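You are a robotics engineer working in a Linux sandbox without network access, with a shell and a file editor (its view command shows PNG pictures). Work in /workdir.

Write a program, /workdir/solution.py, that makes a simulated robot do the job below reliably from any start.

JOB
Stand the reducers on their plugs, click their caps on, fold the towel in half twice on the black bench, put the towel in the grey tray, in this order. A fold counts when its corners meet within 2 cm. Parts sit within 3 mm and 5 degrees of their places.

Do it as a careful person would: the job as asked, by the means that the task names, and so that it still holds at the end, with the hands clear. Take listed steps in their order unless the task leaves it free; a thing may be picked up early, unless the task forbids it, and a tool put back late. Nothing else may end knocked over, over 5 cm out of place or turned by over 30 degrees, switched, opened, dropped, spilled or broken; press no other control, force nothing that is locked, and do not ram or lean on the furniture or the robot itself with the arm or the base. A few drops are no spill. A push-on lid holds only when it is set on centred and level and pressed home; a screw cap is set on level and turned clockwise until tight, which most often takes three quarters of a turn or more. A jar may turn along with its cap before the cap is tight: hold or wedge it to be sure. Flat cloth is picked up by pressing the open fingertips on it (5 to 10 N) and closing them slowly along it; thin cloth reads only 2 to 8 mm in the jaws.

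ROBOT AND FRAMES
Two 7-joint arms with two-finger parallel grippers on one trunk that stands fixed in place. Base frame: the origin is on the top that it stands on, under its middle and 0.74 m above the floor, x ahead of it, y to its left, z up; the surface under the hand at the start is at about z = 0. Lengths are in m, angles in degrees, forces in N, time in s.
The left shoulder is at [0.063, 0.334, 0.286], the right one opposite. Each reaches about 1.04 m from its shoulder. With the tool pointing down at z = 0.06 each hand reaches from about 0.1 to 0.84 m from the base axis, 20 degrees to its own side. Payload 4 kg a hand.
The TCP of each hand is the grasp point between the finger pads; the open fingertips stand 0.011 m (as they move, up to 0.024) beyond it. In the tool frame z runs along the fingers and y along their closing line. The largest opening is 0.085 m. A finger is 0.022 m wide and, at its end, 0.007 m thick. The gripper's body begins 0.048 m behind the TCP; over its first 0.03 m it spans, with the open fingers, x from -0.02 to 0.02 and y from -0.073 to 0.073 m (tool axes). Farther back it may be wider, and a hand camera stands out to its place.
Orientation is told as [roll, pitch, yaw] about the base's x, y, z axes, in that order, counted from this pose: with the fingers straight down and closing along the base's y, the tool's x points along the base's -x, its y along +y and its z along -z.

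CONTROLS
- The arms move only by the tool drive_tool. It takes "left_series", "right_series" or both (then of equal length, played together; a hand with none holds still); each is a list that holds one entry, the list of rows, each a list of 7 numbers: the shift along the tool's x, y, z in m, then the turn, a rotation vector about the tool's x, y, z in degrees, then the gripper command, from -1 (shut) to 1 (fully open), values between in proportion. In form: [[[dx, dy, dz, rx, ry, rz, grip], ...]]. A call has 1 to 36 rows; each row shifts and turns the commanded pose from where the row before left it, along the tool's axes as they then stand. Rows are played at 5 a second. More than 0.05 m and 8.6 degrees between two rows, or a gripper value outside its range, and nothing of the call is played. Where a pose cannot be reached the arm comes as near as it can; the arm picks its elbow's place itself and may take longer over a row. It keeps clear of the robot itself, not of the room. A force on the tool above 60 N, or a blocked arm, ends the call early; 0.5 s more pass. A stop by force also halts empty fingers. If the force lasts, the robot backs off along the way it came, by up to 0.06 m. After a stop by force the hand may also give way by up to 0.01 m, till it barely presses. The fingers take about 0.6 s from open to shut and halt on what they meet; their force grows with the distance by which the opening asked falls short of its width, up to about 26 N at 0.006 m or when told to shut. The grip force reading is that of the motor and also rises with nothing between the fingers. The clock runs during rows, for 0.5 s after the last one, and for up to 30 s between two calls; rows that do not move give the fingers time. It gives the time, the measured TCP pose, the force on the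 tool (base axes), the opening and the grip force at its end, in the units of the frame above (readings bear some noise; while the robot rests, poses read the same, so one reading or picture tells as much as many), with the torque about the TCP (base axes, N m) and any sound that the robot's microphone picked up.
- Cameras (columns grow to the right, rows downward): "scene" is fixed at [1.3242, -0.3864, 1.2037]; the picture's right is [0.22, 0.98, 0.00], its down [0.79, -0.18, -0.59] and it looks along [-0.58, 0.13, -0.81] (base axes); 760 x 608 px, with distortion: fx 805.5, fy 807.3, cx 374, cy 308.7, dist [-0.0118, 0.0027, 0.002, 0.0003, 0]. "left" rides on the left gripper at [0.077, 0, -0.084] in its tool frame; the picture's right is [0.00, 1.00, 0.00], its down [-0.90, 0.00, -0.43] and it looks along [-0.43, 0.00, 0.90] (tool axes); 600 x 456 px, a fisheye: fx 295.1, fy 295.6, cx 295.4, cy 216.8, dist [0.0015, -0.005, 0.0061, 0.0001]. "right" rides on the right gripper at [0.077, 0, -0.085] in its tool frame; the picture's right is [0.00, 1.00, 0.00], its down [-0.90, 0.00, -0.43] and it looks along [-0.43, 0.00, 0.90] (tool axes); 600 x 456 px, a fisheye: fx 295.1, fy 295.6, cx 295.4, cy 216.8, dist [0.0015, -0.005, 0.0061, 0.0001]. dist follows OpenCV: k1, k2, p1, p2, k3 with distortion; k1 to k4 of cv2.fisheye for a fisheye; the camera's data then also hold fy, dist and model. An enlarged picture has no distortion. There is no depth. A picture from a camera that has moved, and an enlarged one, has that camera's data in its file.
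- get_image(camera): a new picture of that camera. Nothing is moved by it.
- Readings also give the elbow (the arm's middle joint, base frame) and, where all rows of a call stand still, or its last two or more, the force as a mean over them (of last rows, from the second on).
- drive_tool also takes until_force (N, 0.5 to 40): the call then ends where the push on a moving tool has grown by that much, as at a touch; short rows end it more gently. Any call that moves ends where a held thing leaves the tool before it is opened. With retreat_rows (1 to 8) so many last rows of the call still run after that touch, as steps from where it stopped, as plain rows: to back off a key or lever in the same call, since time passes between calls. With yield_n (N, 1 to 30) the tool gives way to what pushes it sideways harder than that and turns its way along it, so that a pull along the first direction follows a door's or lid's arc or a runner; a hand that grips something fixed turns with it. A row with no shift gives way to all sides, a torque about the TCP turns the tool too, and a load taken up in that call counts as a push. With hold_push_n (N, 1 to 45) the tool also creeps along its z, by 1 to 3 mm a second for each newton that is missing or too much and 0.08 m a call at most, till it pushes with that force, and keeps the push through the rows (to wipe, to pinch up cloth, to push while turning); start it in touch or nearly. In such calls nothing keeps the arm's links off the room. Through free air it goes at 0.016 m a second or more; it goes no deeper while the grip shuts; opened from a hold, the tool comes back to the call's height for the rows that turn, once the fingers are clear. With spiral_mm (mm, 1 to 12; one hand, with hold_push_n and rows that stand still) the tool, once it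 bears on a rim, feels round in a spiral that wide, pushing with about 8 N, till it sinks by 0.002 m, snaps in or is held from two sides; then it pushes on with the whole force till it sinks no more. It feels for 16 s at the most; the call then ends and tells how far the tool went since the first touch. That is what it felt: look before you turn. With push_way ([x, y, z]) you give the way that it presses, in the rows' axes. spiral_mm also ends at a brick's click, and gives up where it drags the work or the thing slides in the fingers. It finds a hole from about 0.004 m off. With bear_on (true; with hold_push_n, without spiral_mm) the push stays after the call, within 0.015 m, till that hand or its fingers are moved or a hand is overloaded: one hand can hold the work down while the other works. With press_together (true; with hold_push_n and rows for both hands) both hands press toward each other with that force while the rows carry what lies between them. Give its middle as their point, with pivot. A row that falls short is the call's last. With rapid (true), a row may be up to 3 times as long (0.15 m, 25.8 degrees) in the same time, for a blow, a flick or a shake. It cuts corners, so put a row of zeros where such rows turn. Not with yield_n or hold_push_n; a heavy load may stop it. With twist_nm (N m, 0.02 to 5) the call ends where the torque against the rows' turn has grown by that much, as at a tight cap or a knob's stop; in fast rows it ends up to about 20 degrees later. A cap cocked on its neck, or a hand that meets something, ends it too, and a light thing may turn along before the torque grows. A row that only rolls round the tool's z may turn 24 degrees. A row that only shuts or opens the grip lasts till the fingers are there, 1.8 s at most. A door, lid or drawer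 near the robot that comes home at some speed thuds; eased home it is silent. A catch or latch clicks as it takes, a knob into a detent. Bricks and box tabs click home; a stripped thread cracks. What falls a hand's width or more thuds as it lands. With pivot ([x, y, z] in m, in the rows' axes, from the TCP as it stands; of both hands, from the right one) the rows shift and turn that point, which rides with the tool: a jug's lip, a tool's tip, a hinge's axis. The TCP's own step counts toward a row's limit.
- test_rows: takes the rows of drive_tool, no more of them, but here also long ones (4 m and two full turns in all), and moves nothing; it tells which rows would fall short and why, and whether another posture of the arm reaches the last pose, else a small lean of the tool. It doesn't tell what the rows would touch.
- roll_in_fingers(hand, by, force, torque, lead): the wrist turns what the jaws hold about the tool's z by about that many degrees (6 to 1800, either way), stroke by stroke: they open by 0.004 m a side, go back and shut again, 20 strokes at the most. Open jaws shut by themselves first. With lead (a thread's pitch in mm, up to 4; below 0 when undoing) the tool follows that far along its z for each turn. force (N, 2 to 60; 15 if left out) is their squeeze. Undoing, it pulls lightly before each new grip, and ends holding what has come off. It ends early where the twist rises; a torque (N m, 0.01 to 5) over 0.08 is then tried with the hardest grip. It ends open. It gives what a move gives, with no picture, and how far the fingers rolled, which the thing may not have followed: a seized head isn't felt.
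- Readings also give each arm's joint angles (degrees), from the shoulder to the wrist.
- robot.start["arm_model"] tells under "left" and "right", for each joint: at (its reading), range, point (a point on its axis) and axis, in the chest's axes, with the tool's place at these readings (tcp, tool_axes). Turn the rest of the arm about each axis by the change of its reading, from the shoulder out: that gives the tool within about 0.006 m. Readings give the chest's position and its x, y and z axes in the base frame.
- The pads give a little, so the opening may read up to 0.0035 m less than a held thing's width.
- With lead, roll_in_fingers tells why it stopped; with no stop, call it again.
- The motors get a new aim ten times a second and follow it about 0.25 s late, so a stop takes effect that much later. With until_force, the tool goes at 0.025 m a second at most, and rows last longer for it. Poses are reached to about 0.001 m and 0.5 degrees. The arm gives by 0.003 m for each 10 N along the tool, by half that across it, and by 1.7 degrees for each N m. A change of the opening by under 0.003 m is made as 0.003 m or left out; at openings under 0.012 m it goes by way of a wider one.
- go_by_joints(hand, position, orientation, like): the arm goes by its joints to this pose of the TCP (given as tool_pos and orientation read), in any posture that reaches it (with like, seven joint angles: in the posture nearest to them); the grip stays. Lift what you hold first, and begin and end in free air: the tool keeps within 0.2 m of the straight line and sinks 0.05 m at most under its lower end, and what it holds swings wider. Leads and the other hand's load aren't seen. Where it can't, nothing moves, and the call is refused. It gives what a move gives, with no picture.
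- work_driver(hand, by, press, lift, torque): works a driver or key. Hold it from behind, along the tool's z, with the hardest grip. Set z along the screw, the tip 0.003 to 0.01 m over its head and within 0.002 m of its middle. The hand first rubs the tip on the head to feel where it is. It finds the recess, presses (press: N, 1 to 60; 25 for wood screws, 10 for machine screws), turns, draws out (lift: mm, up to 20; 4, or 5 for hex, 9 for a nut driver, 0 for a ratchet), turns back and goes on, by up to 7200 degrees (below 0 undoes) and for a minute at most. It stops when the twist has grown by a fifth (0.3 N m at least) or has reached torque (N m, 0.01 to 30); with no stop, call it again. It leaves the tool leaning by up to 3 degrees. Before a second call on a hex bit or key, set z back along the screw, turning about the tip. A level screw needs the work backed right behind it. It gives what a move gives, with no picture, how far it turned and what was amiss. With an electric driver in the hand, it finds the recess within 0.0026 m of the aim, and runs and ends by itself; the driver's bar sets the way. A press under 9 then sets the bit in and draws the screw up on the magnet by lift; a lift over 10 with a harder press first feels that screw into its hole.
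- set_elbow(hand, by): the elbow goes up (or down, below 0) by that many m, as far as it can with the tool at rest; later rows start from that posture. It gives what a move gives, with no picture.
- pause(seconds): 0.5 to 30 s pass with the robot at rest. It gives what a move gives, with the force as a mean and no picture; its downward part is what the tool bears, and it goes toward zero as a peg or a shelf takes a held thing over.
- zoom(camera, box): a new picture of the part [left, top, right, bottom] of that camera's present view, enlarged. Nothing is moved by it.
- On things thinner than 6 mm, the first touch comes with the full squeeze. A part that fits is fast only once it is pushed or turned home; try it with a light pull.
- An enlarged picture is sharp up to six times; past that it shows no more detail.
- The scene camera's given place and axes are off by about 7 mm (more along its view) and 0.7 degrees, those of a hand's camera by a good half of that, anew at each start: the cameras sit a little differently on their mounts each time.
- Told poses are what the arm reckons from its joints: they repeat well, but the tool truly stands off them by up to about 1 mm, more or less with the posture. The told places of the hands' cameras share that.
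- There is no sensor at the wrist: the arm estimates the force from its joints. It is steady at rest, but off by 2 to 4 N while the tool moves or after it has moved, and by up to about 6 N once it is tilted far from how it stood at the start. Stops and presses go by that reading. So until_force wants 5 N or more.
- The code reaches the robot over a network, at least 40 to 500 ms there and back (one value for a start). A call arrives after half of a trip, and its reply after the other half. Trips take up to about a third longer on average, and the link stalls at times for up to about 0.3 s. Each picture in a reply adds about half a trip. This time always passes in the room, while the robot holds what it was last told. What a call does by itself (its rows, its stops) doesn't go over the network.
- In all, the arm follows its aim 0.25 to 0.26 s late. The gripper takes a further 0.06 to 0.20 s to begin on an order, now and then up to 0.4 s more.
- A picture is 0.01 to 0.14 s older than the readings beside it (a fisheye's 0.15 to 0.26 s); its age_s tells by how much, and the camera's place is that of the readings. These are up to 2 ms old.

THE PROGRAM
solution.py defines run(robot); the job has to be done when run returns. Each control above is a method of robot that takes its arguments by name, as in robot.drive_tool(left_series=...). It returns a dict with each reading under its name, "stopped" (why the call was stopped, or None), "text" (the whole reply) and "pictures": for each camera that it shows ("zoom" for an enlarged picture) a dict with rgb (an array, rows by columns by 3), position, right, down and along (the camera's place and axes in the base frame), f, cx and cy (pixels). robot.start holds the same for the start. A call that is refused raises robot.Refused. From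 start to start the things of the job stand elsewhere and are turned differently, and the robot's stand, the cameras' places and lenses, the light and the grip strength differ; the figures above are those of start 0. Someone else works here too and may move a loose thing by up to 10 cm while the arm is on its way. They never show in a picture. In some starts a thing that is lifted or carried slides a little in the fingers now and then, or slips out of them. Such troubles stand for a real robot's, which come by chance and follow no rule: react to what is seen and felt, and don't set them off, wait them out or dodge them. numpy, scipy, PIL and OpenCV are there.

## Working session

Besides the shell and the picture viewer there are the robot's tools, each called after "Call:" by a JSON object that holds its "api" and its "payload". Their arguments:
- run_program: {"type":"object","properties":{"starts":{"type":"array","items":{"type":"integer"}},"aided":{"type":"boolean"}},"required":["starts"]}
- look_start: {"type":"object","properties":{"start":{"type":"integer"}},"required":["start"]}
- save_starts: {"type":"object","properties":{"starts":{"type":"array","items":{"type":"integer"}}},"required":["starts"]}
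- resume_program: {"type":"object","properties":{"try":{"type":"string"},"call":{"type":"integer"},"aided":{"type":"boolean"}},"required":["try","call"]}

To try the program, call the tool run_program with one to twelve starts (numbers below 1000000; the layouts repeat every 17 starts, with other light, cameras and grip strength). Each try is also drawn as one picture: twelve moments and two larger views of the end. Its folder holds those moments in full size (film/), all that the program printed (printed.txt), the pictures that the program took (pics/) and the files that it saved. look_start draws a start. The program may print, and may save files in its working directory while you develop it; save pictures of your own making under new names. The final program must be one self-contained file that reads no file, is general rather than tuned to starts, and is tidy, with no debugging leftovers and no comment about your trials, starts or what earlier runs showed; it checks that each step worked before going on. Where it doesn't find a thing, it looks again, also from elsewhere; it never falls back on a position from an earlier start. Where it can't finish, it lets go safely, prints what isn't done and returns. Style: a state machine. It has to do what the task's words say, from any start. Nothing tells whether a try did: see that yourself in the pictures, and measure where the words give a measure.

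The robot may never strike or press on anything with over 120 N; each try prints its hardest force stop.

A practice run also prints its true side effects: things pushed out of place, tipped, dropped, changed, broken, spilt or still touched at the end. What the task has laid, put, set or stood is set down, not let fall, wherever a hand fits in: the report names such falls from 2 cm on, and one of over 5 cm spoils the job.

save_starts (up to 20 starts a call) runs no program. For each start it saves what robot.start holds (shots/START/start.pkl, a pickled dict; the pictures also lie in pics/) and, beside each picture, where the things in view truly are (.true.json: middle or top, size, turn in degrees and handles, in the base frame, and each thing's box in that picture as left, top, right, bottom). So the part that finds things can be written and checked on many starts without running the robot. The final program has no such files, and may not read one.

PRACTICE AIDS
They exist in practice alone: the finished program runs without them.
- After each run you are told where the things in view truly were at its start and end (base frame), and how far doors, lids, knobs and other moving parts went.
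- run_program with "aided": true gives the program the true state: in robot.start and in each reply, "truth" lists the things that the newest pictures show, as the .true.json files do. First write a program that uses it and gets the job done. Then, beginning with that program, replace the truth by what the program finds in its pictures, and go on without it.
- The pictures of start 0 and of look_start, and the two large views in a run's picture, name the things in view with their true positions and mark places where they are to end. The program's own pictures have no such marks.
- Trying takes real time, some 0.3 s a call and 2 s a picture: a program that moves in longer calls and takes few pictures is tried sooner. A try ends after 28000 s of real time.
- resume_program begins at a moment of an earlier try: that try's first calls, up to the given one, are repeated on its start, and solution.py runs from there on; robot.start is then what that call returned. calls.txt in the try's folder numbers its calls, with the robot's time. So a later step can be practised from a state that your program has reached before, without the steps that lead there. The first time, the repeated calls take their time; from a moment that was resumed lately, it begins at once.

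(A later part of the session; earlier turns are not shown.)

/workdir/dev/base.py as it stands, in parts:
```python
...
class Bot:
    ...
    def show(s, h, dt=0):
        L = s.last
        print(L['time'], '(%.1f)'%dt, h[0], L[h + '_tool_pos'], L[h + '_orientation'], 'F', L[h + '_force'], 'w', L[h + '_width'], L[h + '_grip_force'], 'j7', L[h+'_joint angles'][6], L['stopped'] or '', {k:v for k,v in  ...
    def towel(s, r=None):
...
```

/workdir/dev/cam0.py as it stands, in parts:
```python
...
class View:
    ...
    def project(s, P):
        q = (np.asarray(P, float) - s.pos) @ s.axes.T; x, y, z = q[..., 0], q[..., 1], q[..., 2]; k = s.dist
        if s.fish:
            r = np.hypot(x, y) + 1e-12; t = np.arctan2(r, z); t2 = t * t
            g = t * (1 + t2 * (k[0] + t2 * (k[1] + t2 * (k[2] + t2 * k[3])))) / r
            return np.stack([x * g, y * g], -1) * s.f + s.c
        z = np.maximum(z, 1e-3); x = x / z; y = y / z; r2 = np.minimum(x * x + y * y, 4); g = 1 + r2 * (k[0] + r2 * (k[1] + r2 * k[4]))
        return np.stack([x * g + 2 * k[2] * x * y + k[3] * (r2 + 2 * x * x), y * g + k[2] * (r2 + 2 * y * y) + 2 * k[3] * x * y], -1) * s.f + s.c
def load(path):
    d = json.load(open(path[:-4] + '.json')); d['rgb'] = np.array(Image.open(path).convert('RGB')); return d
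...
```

View /workdir/view/t.png

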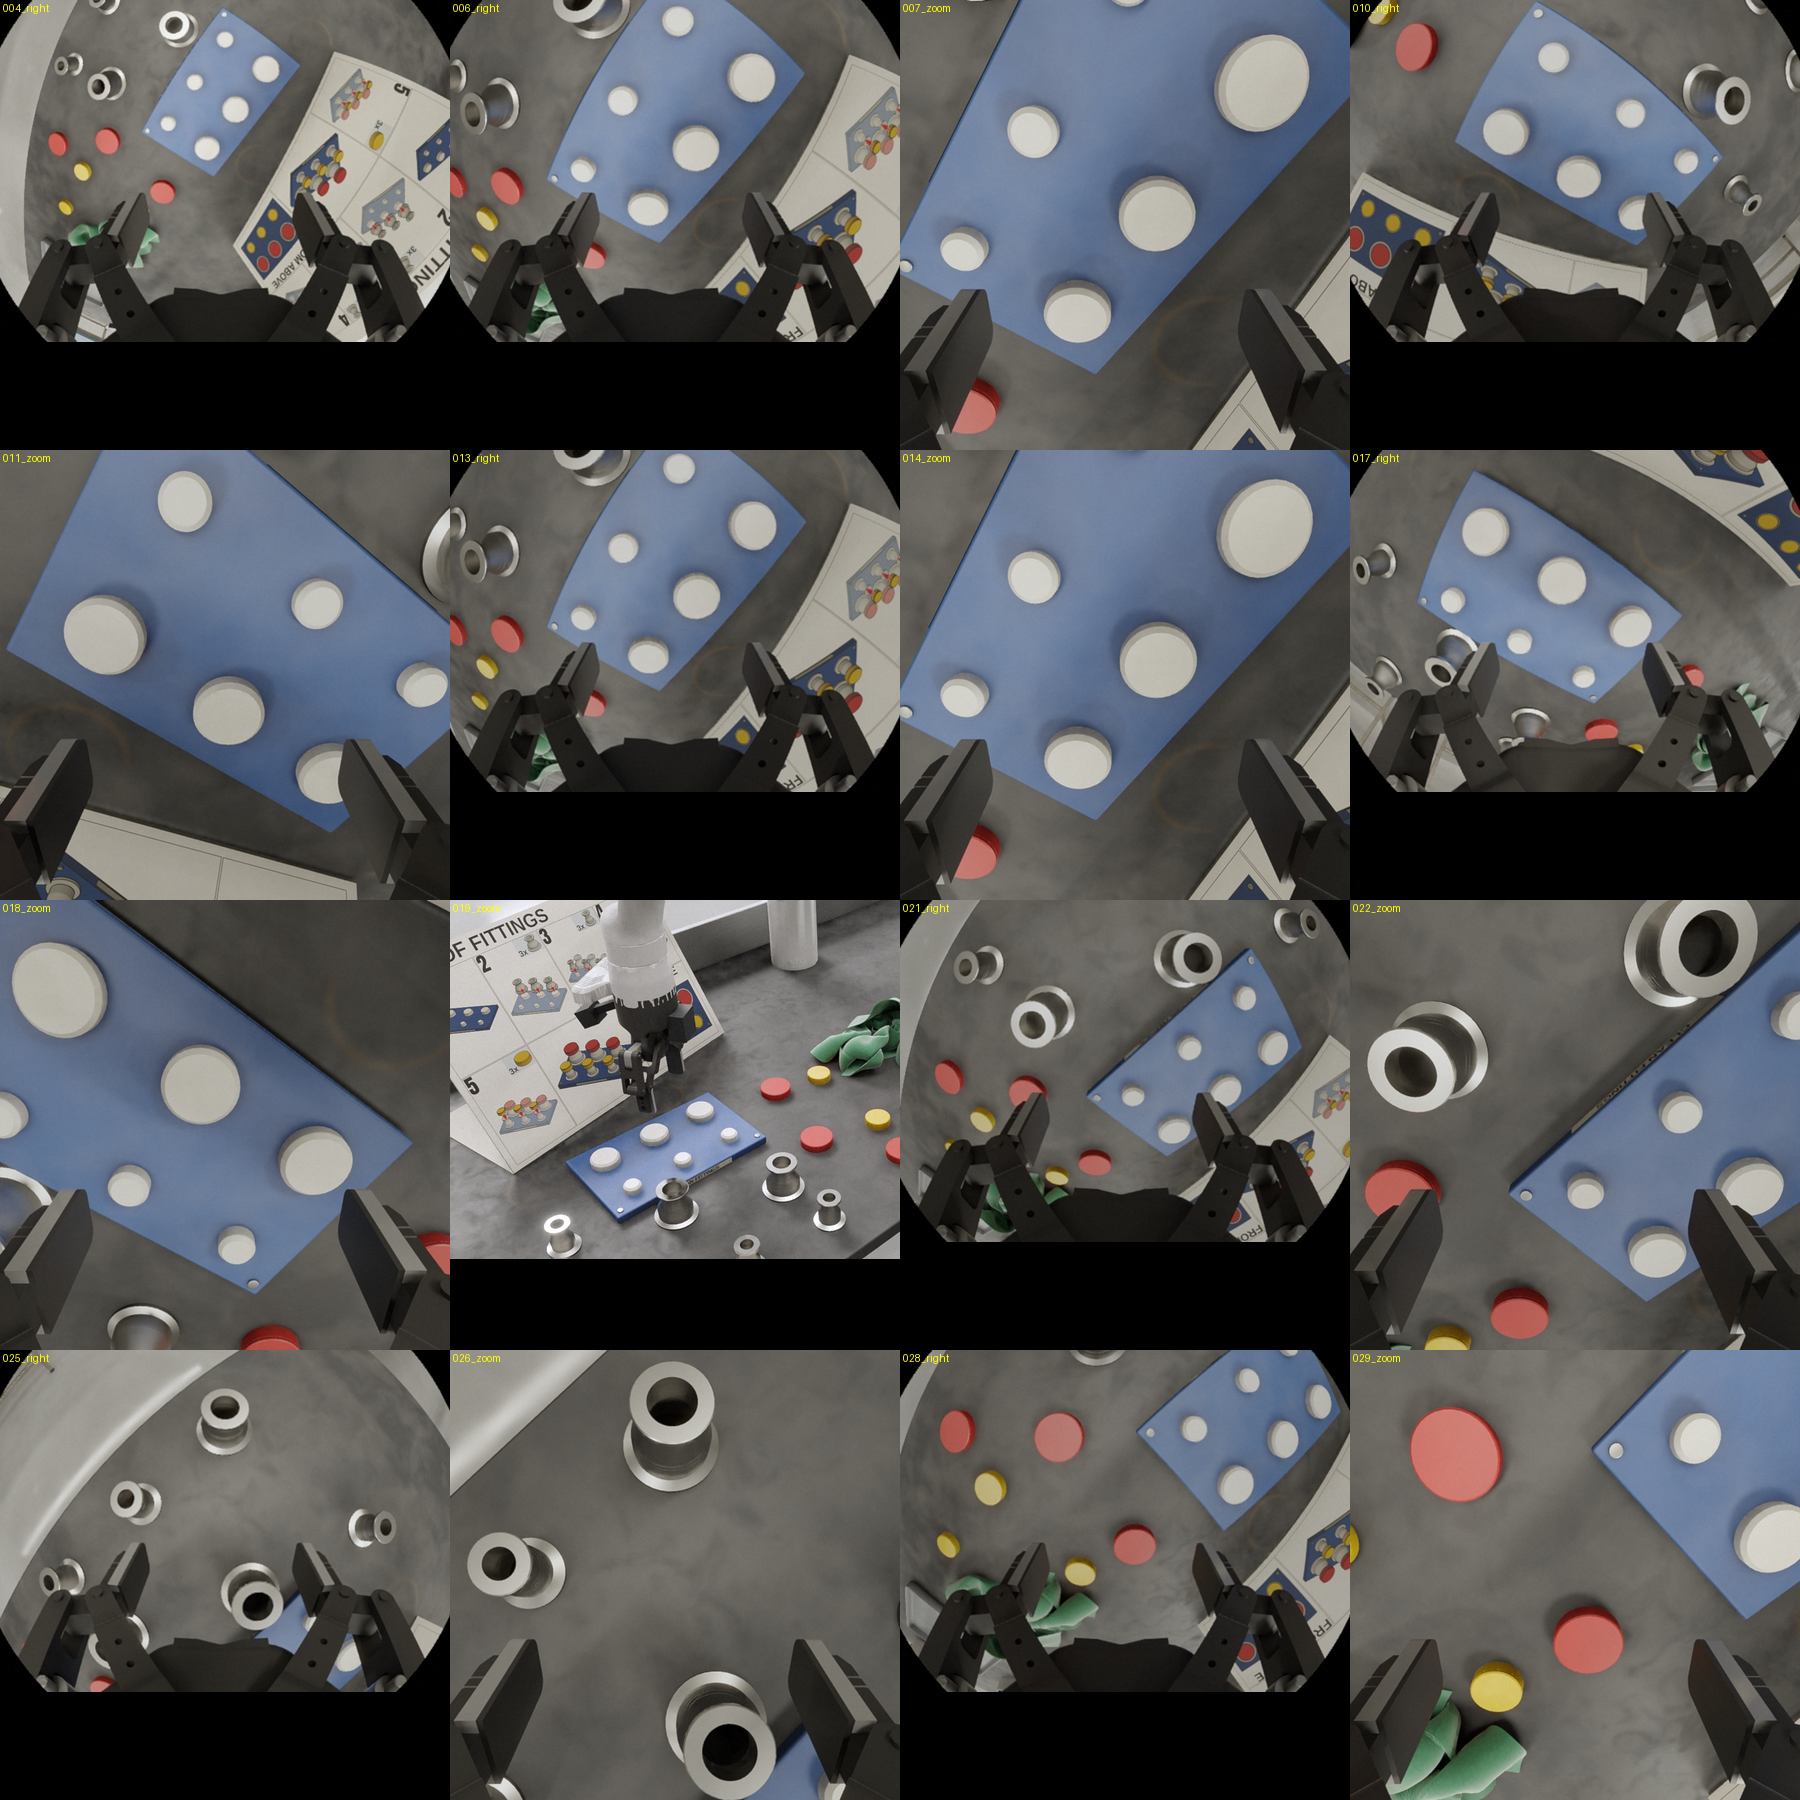

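```bash
cd /workdir; cat > dev/geo_fit.py <<'EOF'
import sys; sys.path.insert(0,'dev')
from cam0 import *
from scipy.optimize import least_squares
from scipy.spatial.transform import Rotation as Rot
from scipy.ndimage import map_coordinates, gaussian_filter1d
import glob,copy
D='runs/005_start1/pics/'
names=['004_right','006_right','010_right','013_right','017_right','021_right','025_right','028_right']
zs=['007_zoom','011_zoom','014_zoom','018_zoom','022_zoom','026_zoom','029_zoom']
V=[View(load(D+n+'.png')) for n in names]
for z,i in zip(zs,[1,2,3,4,5,6,7]):
    v=View(load(D+z+'.png')); print(np.abs(v.axes-V[i].axes).max(), v.f,v.c); V.append(v)
def mount(v,m):
    w=copy.copy(v); w.pos=v.pos+m[:3]@v.axes; w.axes=Rot.from_rotvec(m[3:]).as_matrix().T@v.axes; return w
def ground(v,uv,z):
    p=(np.array(uv,float)-v.c)/v.f
    if v.fish:
        t=np.linalg.norm(p,axis=-1,keepdims=True); d=np.concatenate([p*np.sin(t)/t,np.cos(t)],-1)
    else: d=np.concatenate([p,p[...,:1]*0+1],-1)
    d=d@v.axes; return v.pos+d*((z-v.pos[2])/d[...,2:])
th=np.linspace(0,2*np.pi,120,endpoint=False); circ=np.stack([np.cos(th),np.sin(th),0*th],1)
def edges(v,f,c,prof,reach,pol):
    U=np.concatenate([circ]*len(prof)); idx=np.repeat(np.arange(len(prof)),len(th)); prof=np.array(prof)
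    off=U*prof[idx,:1]+np.array([0,0,1])*prof[idx,1:]
    uv=v.project(c+off); n=circ[::3,:2]; k=np.argmax(uv@n.T,0)
    s=np.arange(-reach,reach+.1,.5); pts=uv[k][:,None]+n[:,None]*s[:,None]
    pr=map_coordinates(f,[pts[...,1],pts[...,0]],order=1,cval=np.nan); g=gaussian_filter1d(pr,1.5,axis=1,order=1)
    g=np.abs(g) if pol==0 else g*pol
    ok=np.isfinite(g).all(1); g=np.nan_to_num(g); j=np.clip(g.argmax(1),1,len(s)-2); r=np.arange(len(j))
    a,b,c2=g[r,j-1],g[r,j],g[r,j+1]; d=s[j]+.25*(a-c2)/np.minimum(a-2*b+c2,-1e-9); ok&=(b>0.4*np.median(b))&(np.abs(d)<reach-1)
    return U[k][ok],idx[k][ok],n[ok],(uv[k]+n*d[:,None])[ok]
v=V[1]
pl=[ground(v,np.array(p)*600/450,0.02)[:2] for p in [(302,77),(246,149),(198,209),(228,21),(172,100),(133,170)]]
objs=[('L',p) for p in pl[:3]]+[('S',p) for p in pl[3:]]+[('r',p) for p in [(0.618,-0.243),(0.502,-0.314),(0.638,-0.123)]]+[('y',p) for p in [(0.463,-0.251),(0.571,-0.158)]]+[('A',p) for p in [(0.919,-0.383),(0.763,-0.408),(0.711,-0.279)]]+[('B',p) for p in [(0.845,-0.304),(0.821,-0.53)]]
P0=np.array([o[1] for o in objs])
# shape parameters
names_=['rL','rS','z0','z1','z2','ch','rr','ry','Ao','Ai','Ab','Bo','Bi','Bb','zb']
g0=np.array([.0195,.0115,.012,.018,.021,.002,.023,.018,.02,.012,.0275,.015,.008,.02,.003])
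def profs(k,g):
    G=dict(zip(names_,g))
    if k in 'LS': r=G['r'+k]; return [[(r,G['z0']),(r,G['z1']),(r-G['ch'],G['z2'])]]
    if k in 'ry': r=G['r'+k]; return [[(r,0.0),(r,0.0115)]]
    z=.045 if k=='A' else .04
    return [[(G[k+'o'],z)],[(G[k+'i'],z)],[(G[k+'b'],G['zb'])]]
x=np.r_[np.zeros(6),g0,P0.ravel()]
for it,reach in enumerate((10,6,4,3,3)):
    obs=[]
    for vi,v in enumerate(V):
        w=mount(v,x[:6]); I=v.rgb.astype(float)+5; S=I.sum(2)
        for oi,(k,_) in enumerate(objs):
            c=np.r_[x[21+2*oi:23+2*oi],0]; uv=w.project(c+[0,0,.02])
            H,W=S.shape
            if not(30<uv[0]<W-30 and 30<uv[1]<(235 if v.fish else 360)): continue
            if it<2 and k in 'AB': continue
            f={'L':(I[...,0]-I[...,2])/S,'S':(I[...,0]-I[...,2])/S,'r':(I[...,0]-I[...,1])/S,'y':(I[...,0]-I[...,2])/S}.get(k,S)
            for pi,pf in enumerate(profs(k,x[6:21])):
                obs.append((vi,oi,pi,*edges(w,f,c,pf,reach*(1 if v.fish else 2),-1 if k in 'LSry' else (0,1,-1)[pi])))
    def res(x):
        Ws=[mount(v,x[:6]) for v in V]; out=[]
        for vi,oi,pi,U,idx,n,e in obs:
            pf=np.array(profs(objs[oi][0],x[6:21])[pi]); P=np.r_[x[21+2*oi:23+2*oi],0]+U*pf[idx,:1]+np.array([0,0,1])*pf[idx,1:]
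            out.append(((Ws[vi].project(P)-e)*n).sum(1)*(1 if V[vi].fish else .6))
        return np.concatenate(out+[(x[6:21]-g0)/.004,(x[21:]-P0.ravel())/.05])
    r=least_squares(res,x,loss='cauchy',f_scale=.5,x_scale=.001,max_nfev=15); x=r.x
    print(it,np.median(np.abs(r.fun)),np.round(x[:3]*1e3,2),np.round(np.degrees(x[3:6]),2))
print(dict(zip(names_,np.round(x[6:21]*1e3,1))))
P=x[21:].reshape(-1,2); print(np.round((P-P0)[6:]*1e3,1).tolist())
c=P[:6].mean(0); u=P[0]+P[3]-P[2]-P[5]; u/=np.linalg.norm(u); print(c,np.round((P[:6]-c)@np.array([u,[-u[1],u[0]]]).T*1e3,1).tolist())
pickle.dump(x,open('dev/x.pkl','wb'))
# leaflet face
s=pickle.load(open('shots/8/start.pkl','rb')); v=View(s['pictures']['scene'])
yaw=np.radians(129); u=np.array([np.cos(yaw),np.sin(yaw),0]); n=np.array([u[1],-u[0],0]); foot=np.array([.4,-.555,0])+n*.0965; up=-n*.134+np.array([0,0,.265])
a,b=np.meshgrid(np.arange(-.25,.25,.001),np.arange(1.15,-.15,-1/297)); uv=v.project(foot+a[...,None]*u+b[...,None]*up).astype(np.float32)
im=cv2.remap(v.rgb,uv[...,0],uv[...,1],1); cv2.rectangle(im,(40,45),(460,342),(255,0,0))
w=mount(V[0],x[:6]); u=P[0]+P[3]-P[2]-P[5]; u/=np.linalg.norm(u); u=np.r_[u,0]; n=np.array([-u[1],u[0],0])
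a,b=np.meshgrid(np.arange(-.15,.15,.0005),np.arange(-.0965,.0965,.0005)); uv=w.project(np.r_[c,x[8]]+a[...,None]*u+b[...,None]*n).astype(np.float32)
im2=cv2.remap(w.rgb,uv[...,0],uv[...,1],1)
h=min(len(im),len(im2)); Image.fromarray(np.hstack([im[:h],im2[:h]])).save('view/t.png')
EOF
time python3 dev/geo_fit.py
```

```text
8.136835903688189e-05 [480.1 480.1] [288.6 316.3]
0.00011686955660250575 [480.1 480.1] [288.6 316.3]
0.0001133235407742017 [480.1 480.1] [288.6 316.3]
0.00021050678903336562 [480.1 480.1] [288.6 316.3]
0.00023324796257812833 [480.1 480.1] [288.6 316.3]
9.96614159978898e-05 [480.1 480.1] [288.6 316.3]
8.187650161201043e-05 [480.1 480.1] [288.6 316.3]
0 0.2691463440405199 [-0.22  2.63 -1.58] [0.02 0.24 0.08]
1 0.1956543753723115 [-0.38  2.96 -2.01] [0.04 0.28 0.07]
2 0.21499444448208574 [-0.39  3.36 -2.99] [0.01 0.28 0.06]
3 0.20678154535053592 [-0.4   3.49 -3.17] [0.02 0.28 0.06]
4 0.20586294124316512 [-0.4   3.49 -3.17] [0.02 0.28 0.06]
{'rL': np.float64(19.6), 'rS': np.float64(11.6), 'z0': np.float64(12.6), 'z1': np.float64(20.4), 'z2': np.float64(24.1), 'ch': np.float64(2.7), 'rr': np.float64(23.0), 'ry': np.float64(18.9), 'Ao': np.float64(19.7), 'Ai': np.float64(11.7), 'Ab': np.float64(27.5), 'Bo': np.float64(14.7), 'Bi': np.float64(7.7), 'Bb': np.float64(20.0), 'zb': np.float64(3.1)}
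[[-0.9, 0.0], [-0.7, -0.5], [-0.3, 0.1], [0.0, 0.0], [-1.2, 0.6], [-0.1, -0.6], [-0.2, -0.4], [-0.6, -0.9], [-0.4, -0.6], [-0.5, -1.0]]
[ 0.65382891 -0.44233327] [[74.9, -35.9], [0.0, -36.0], [-75.0, -36.0], [75.1, 35.9], [-0.1, 36.0], [-75.0, 36.0]]
real	0m7.760s
user	0m10.955s
sys	0m0.271s
```

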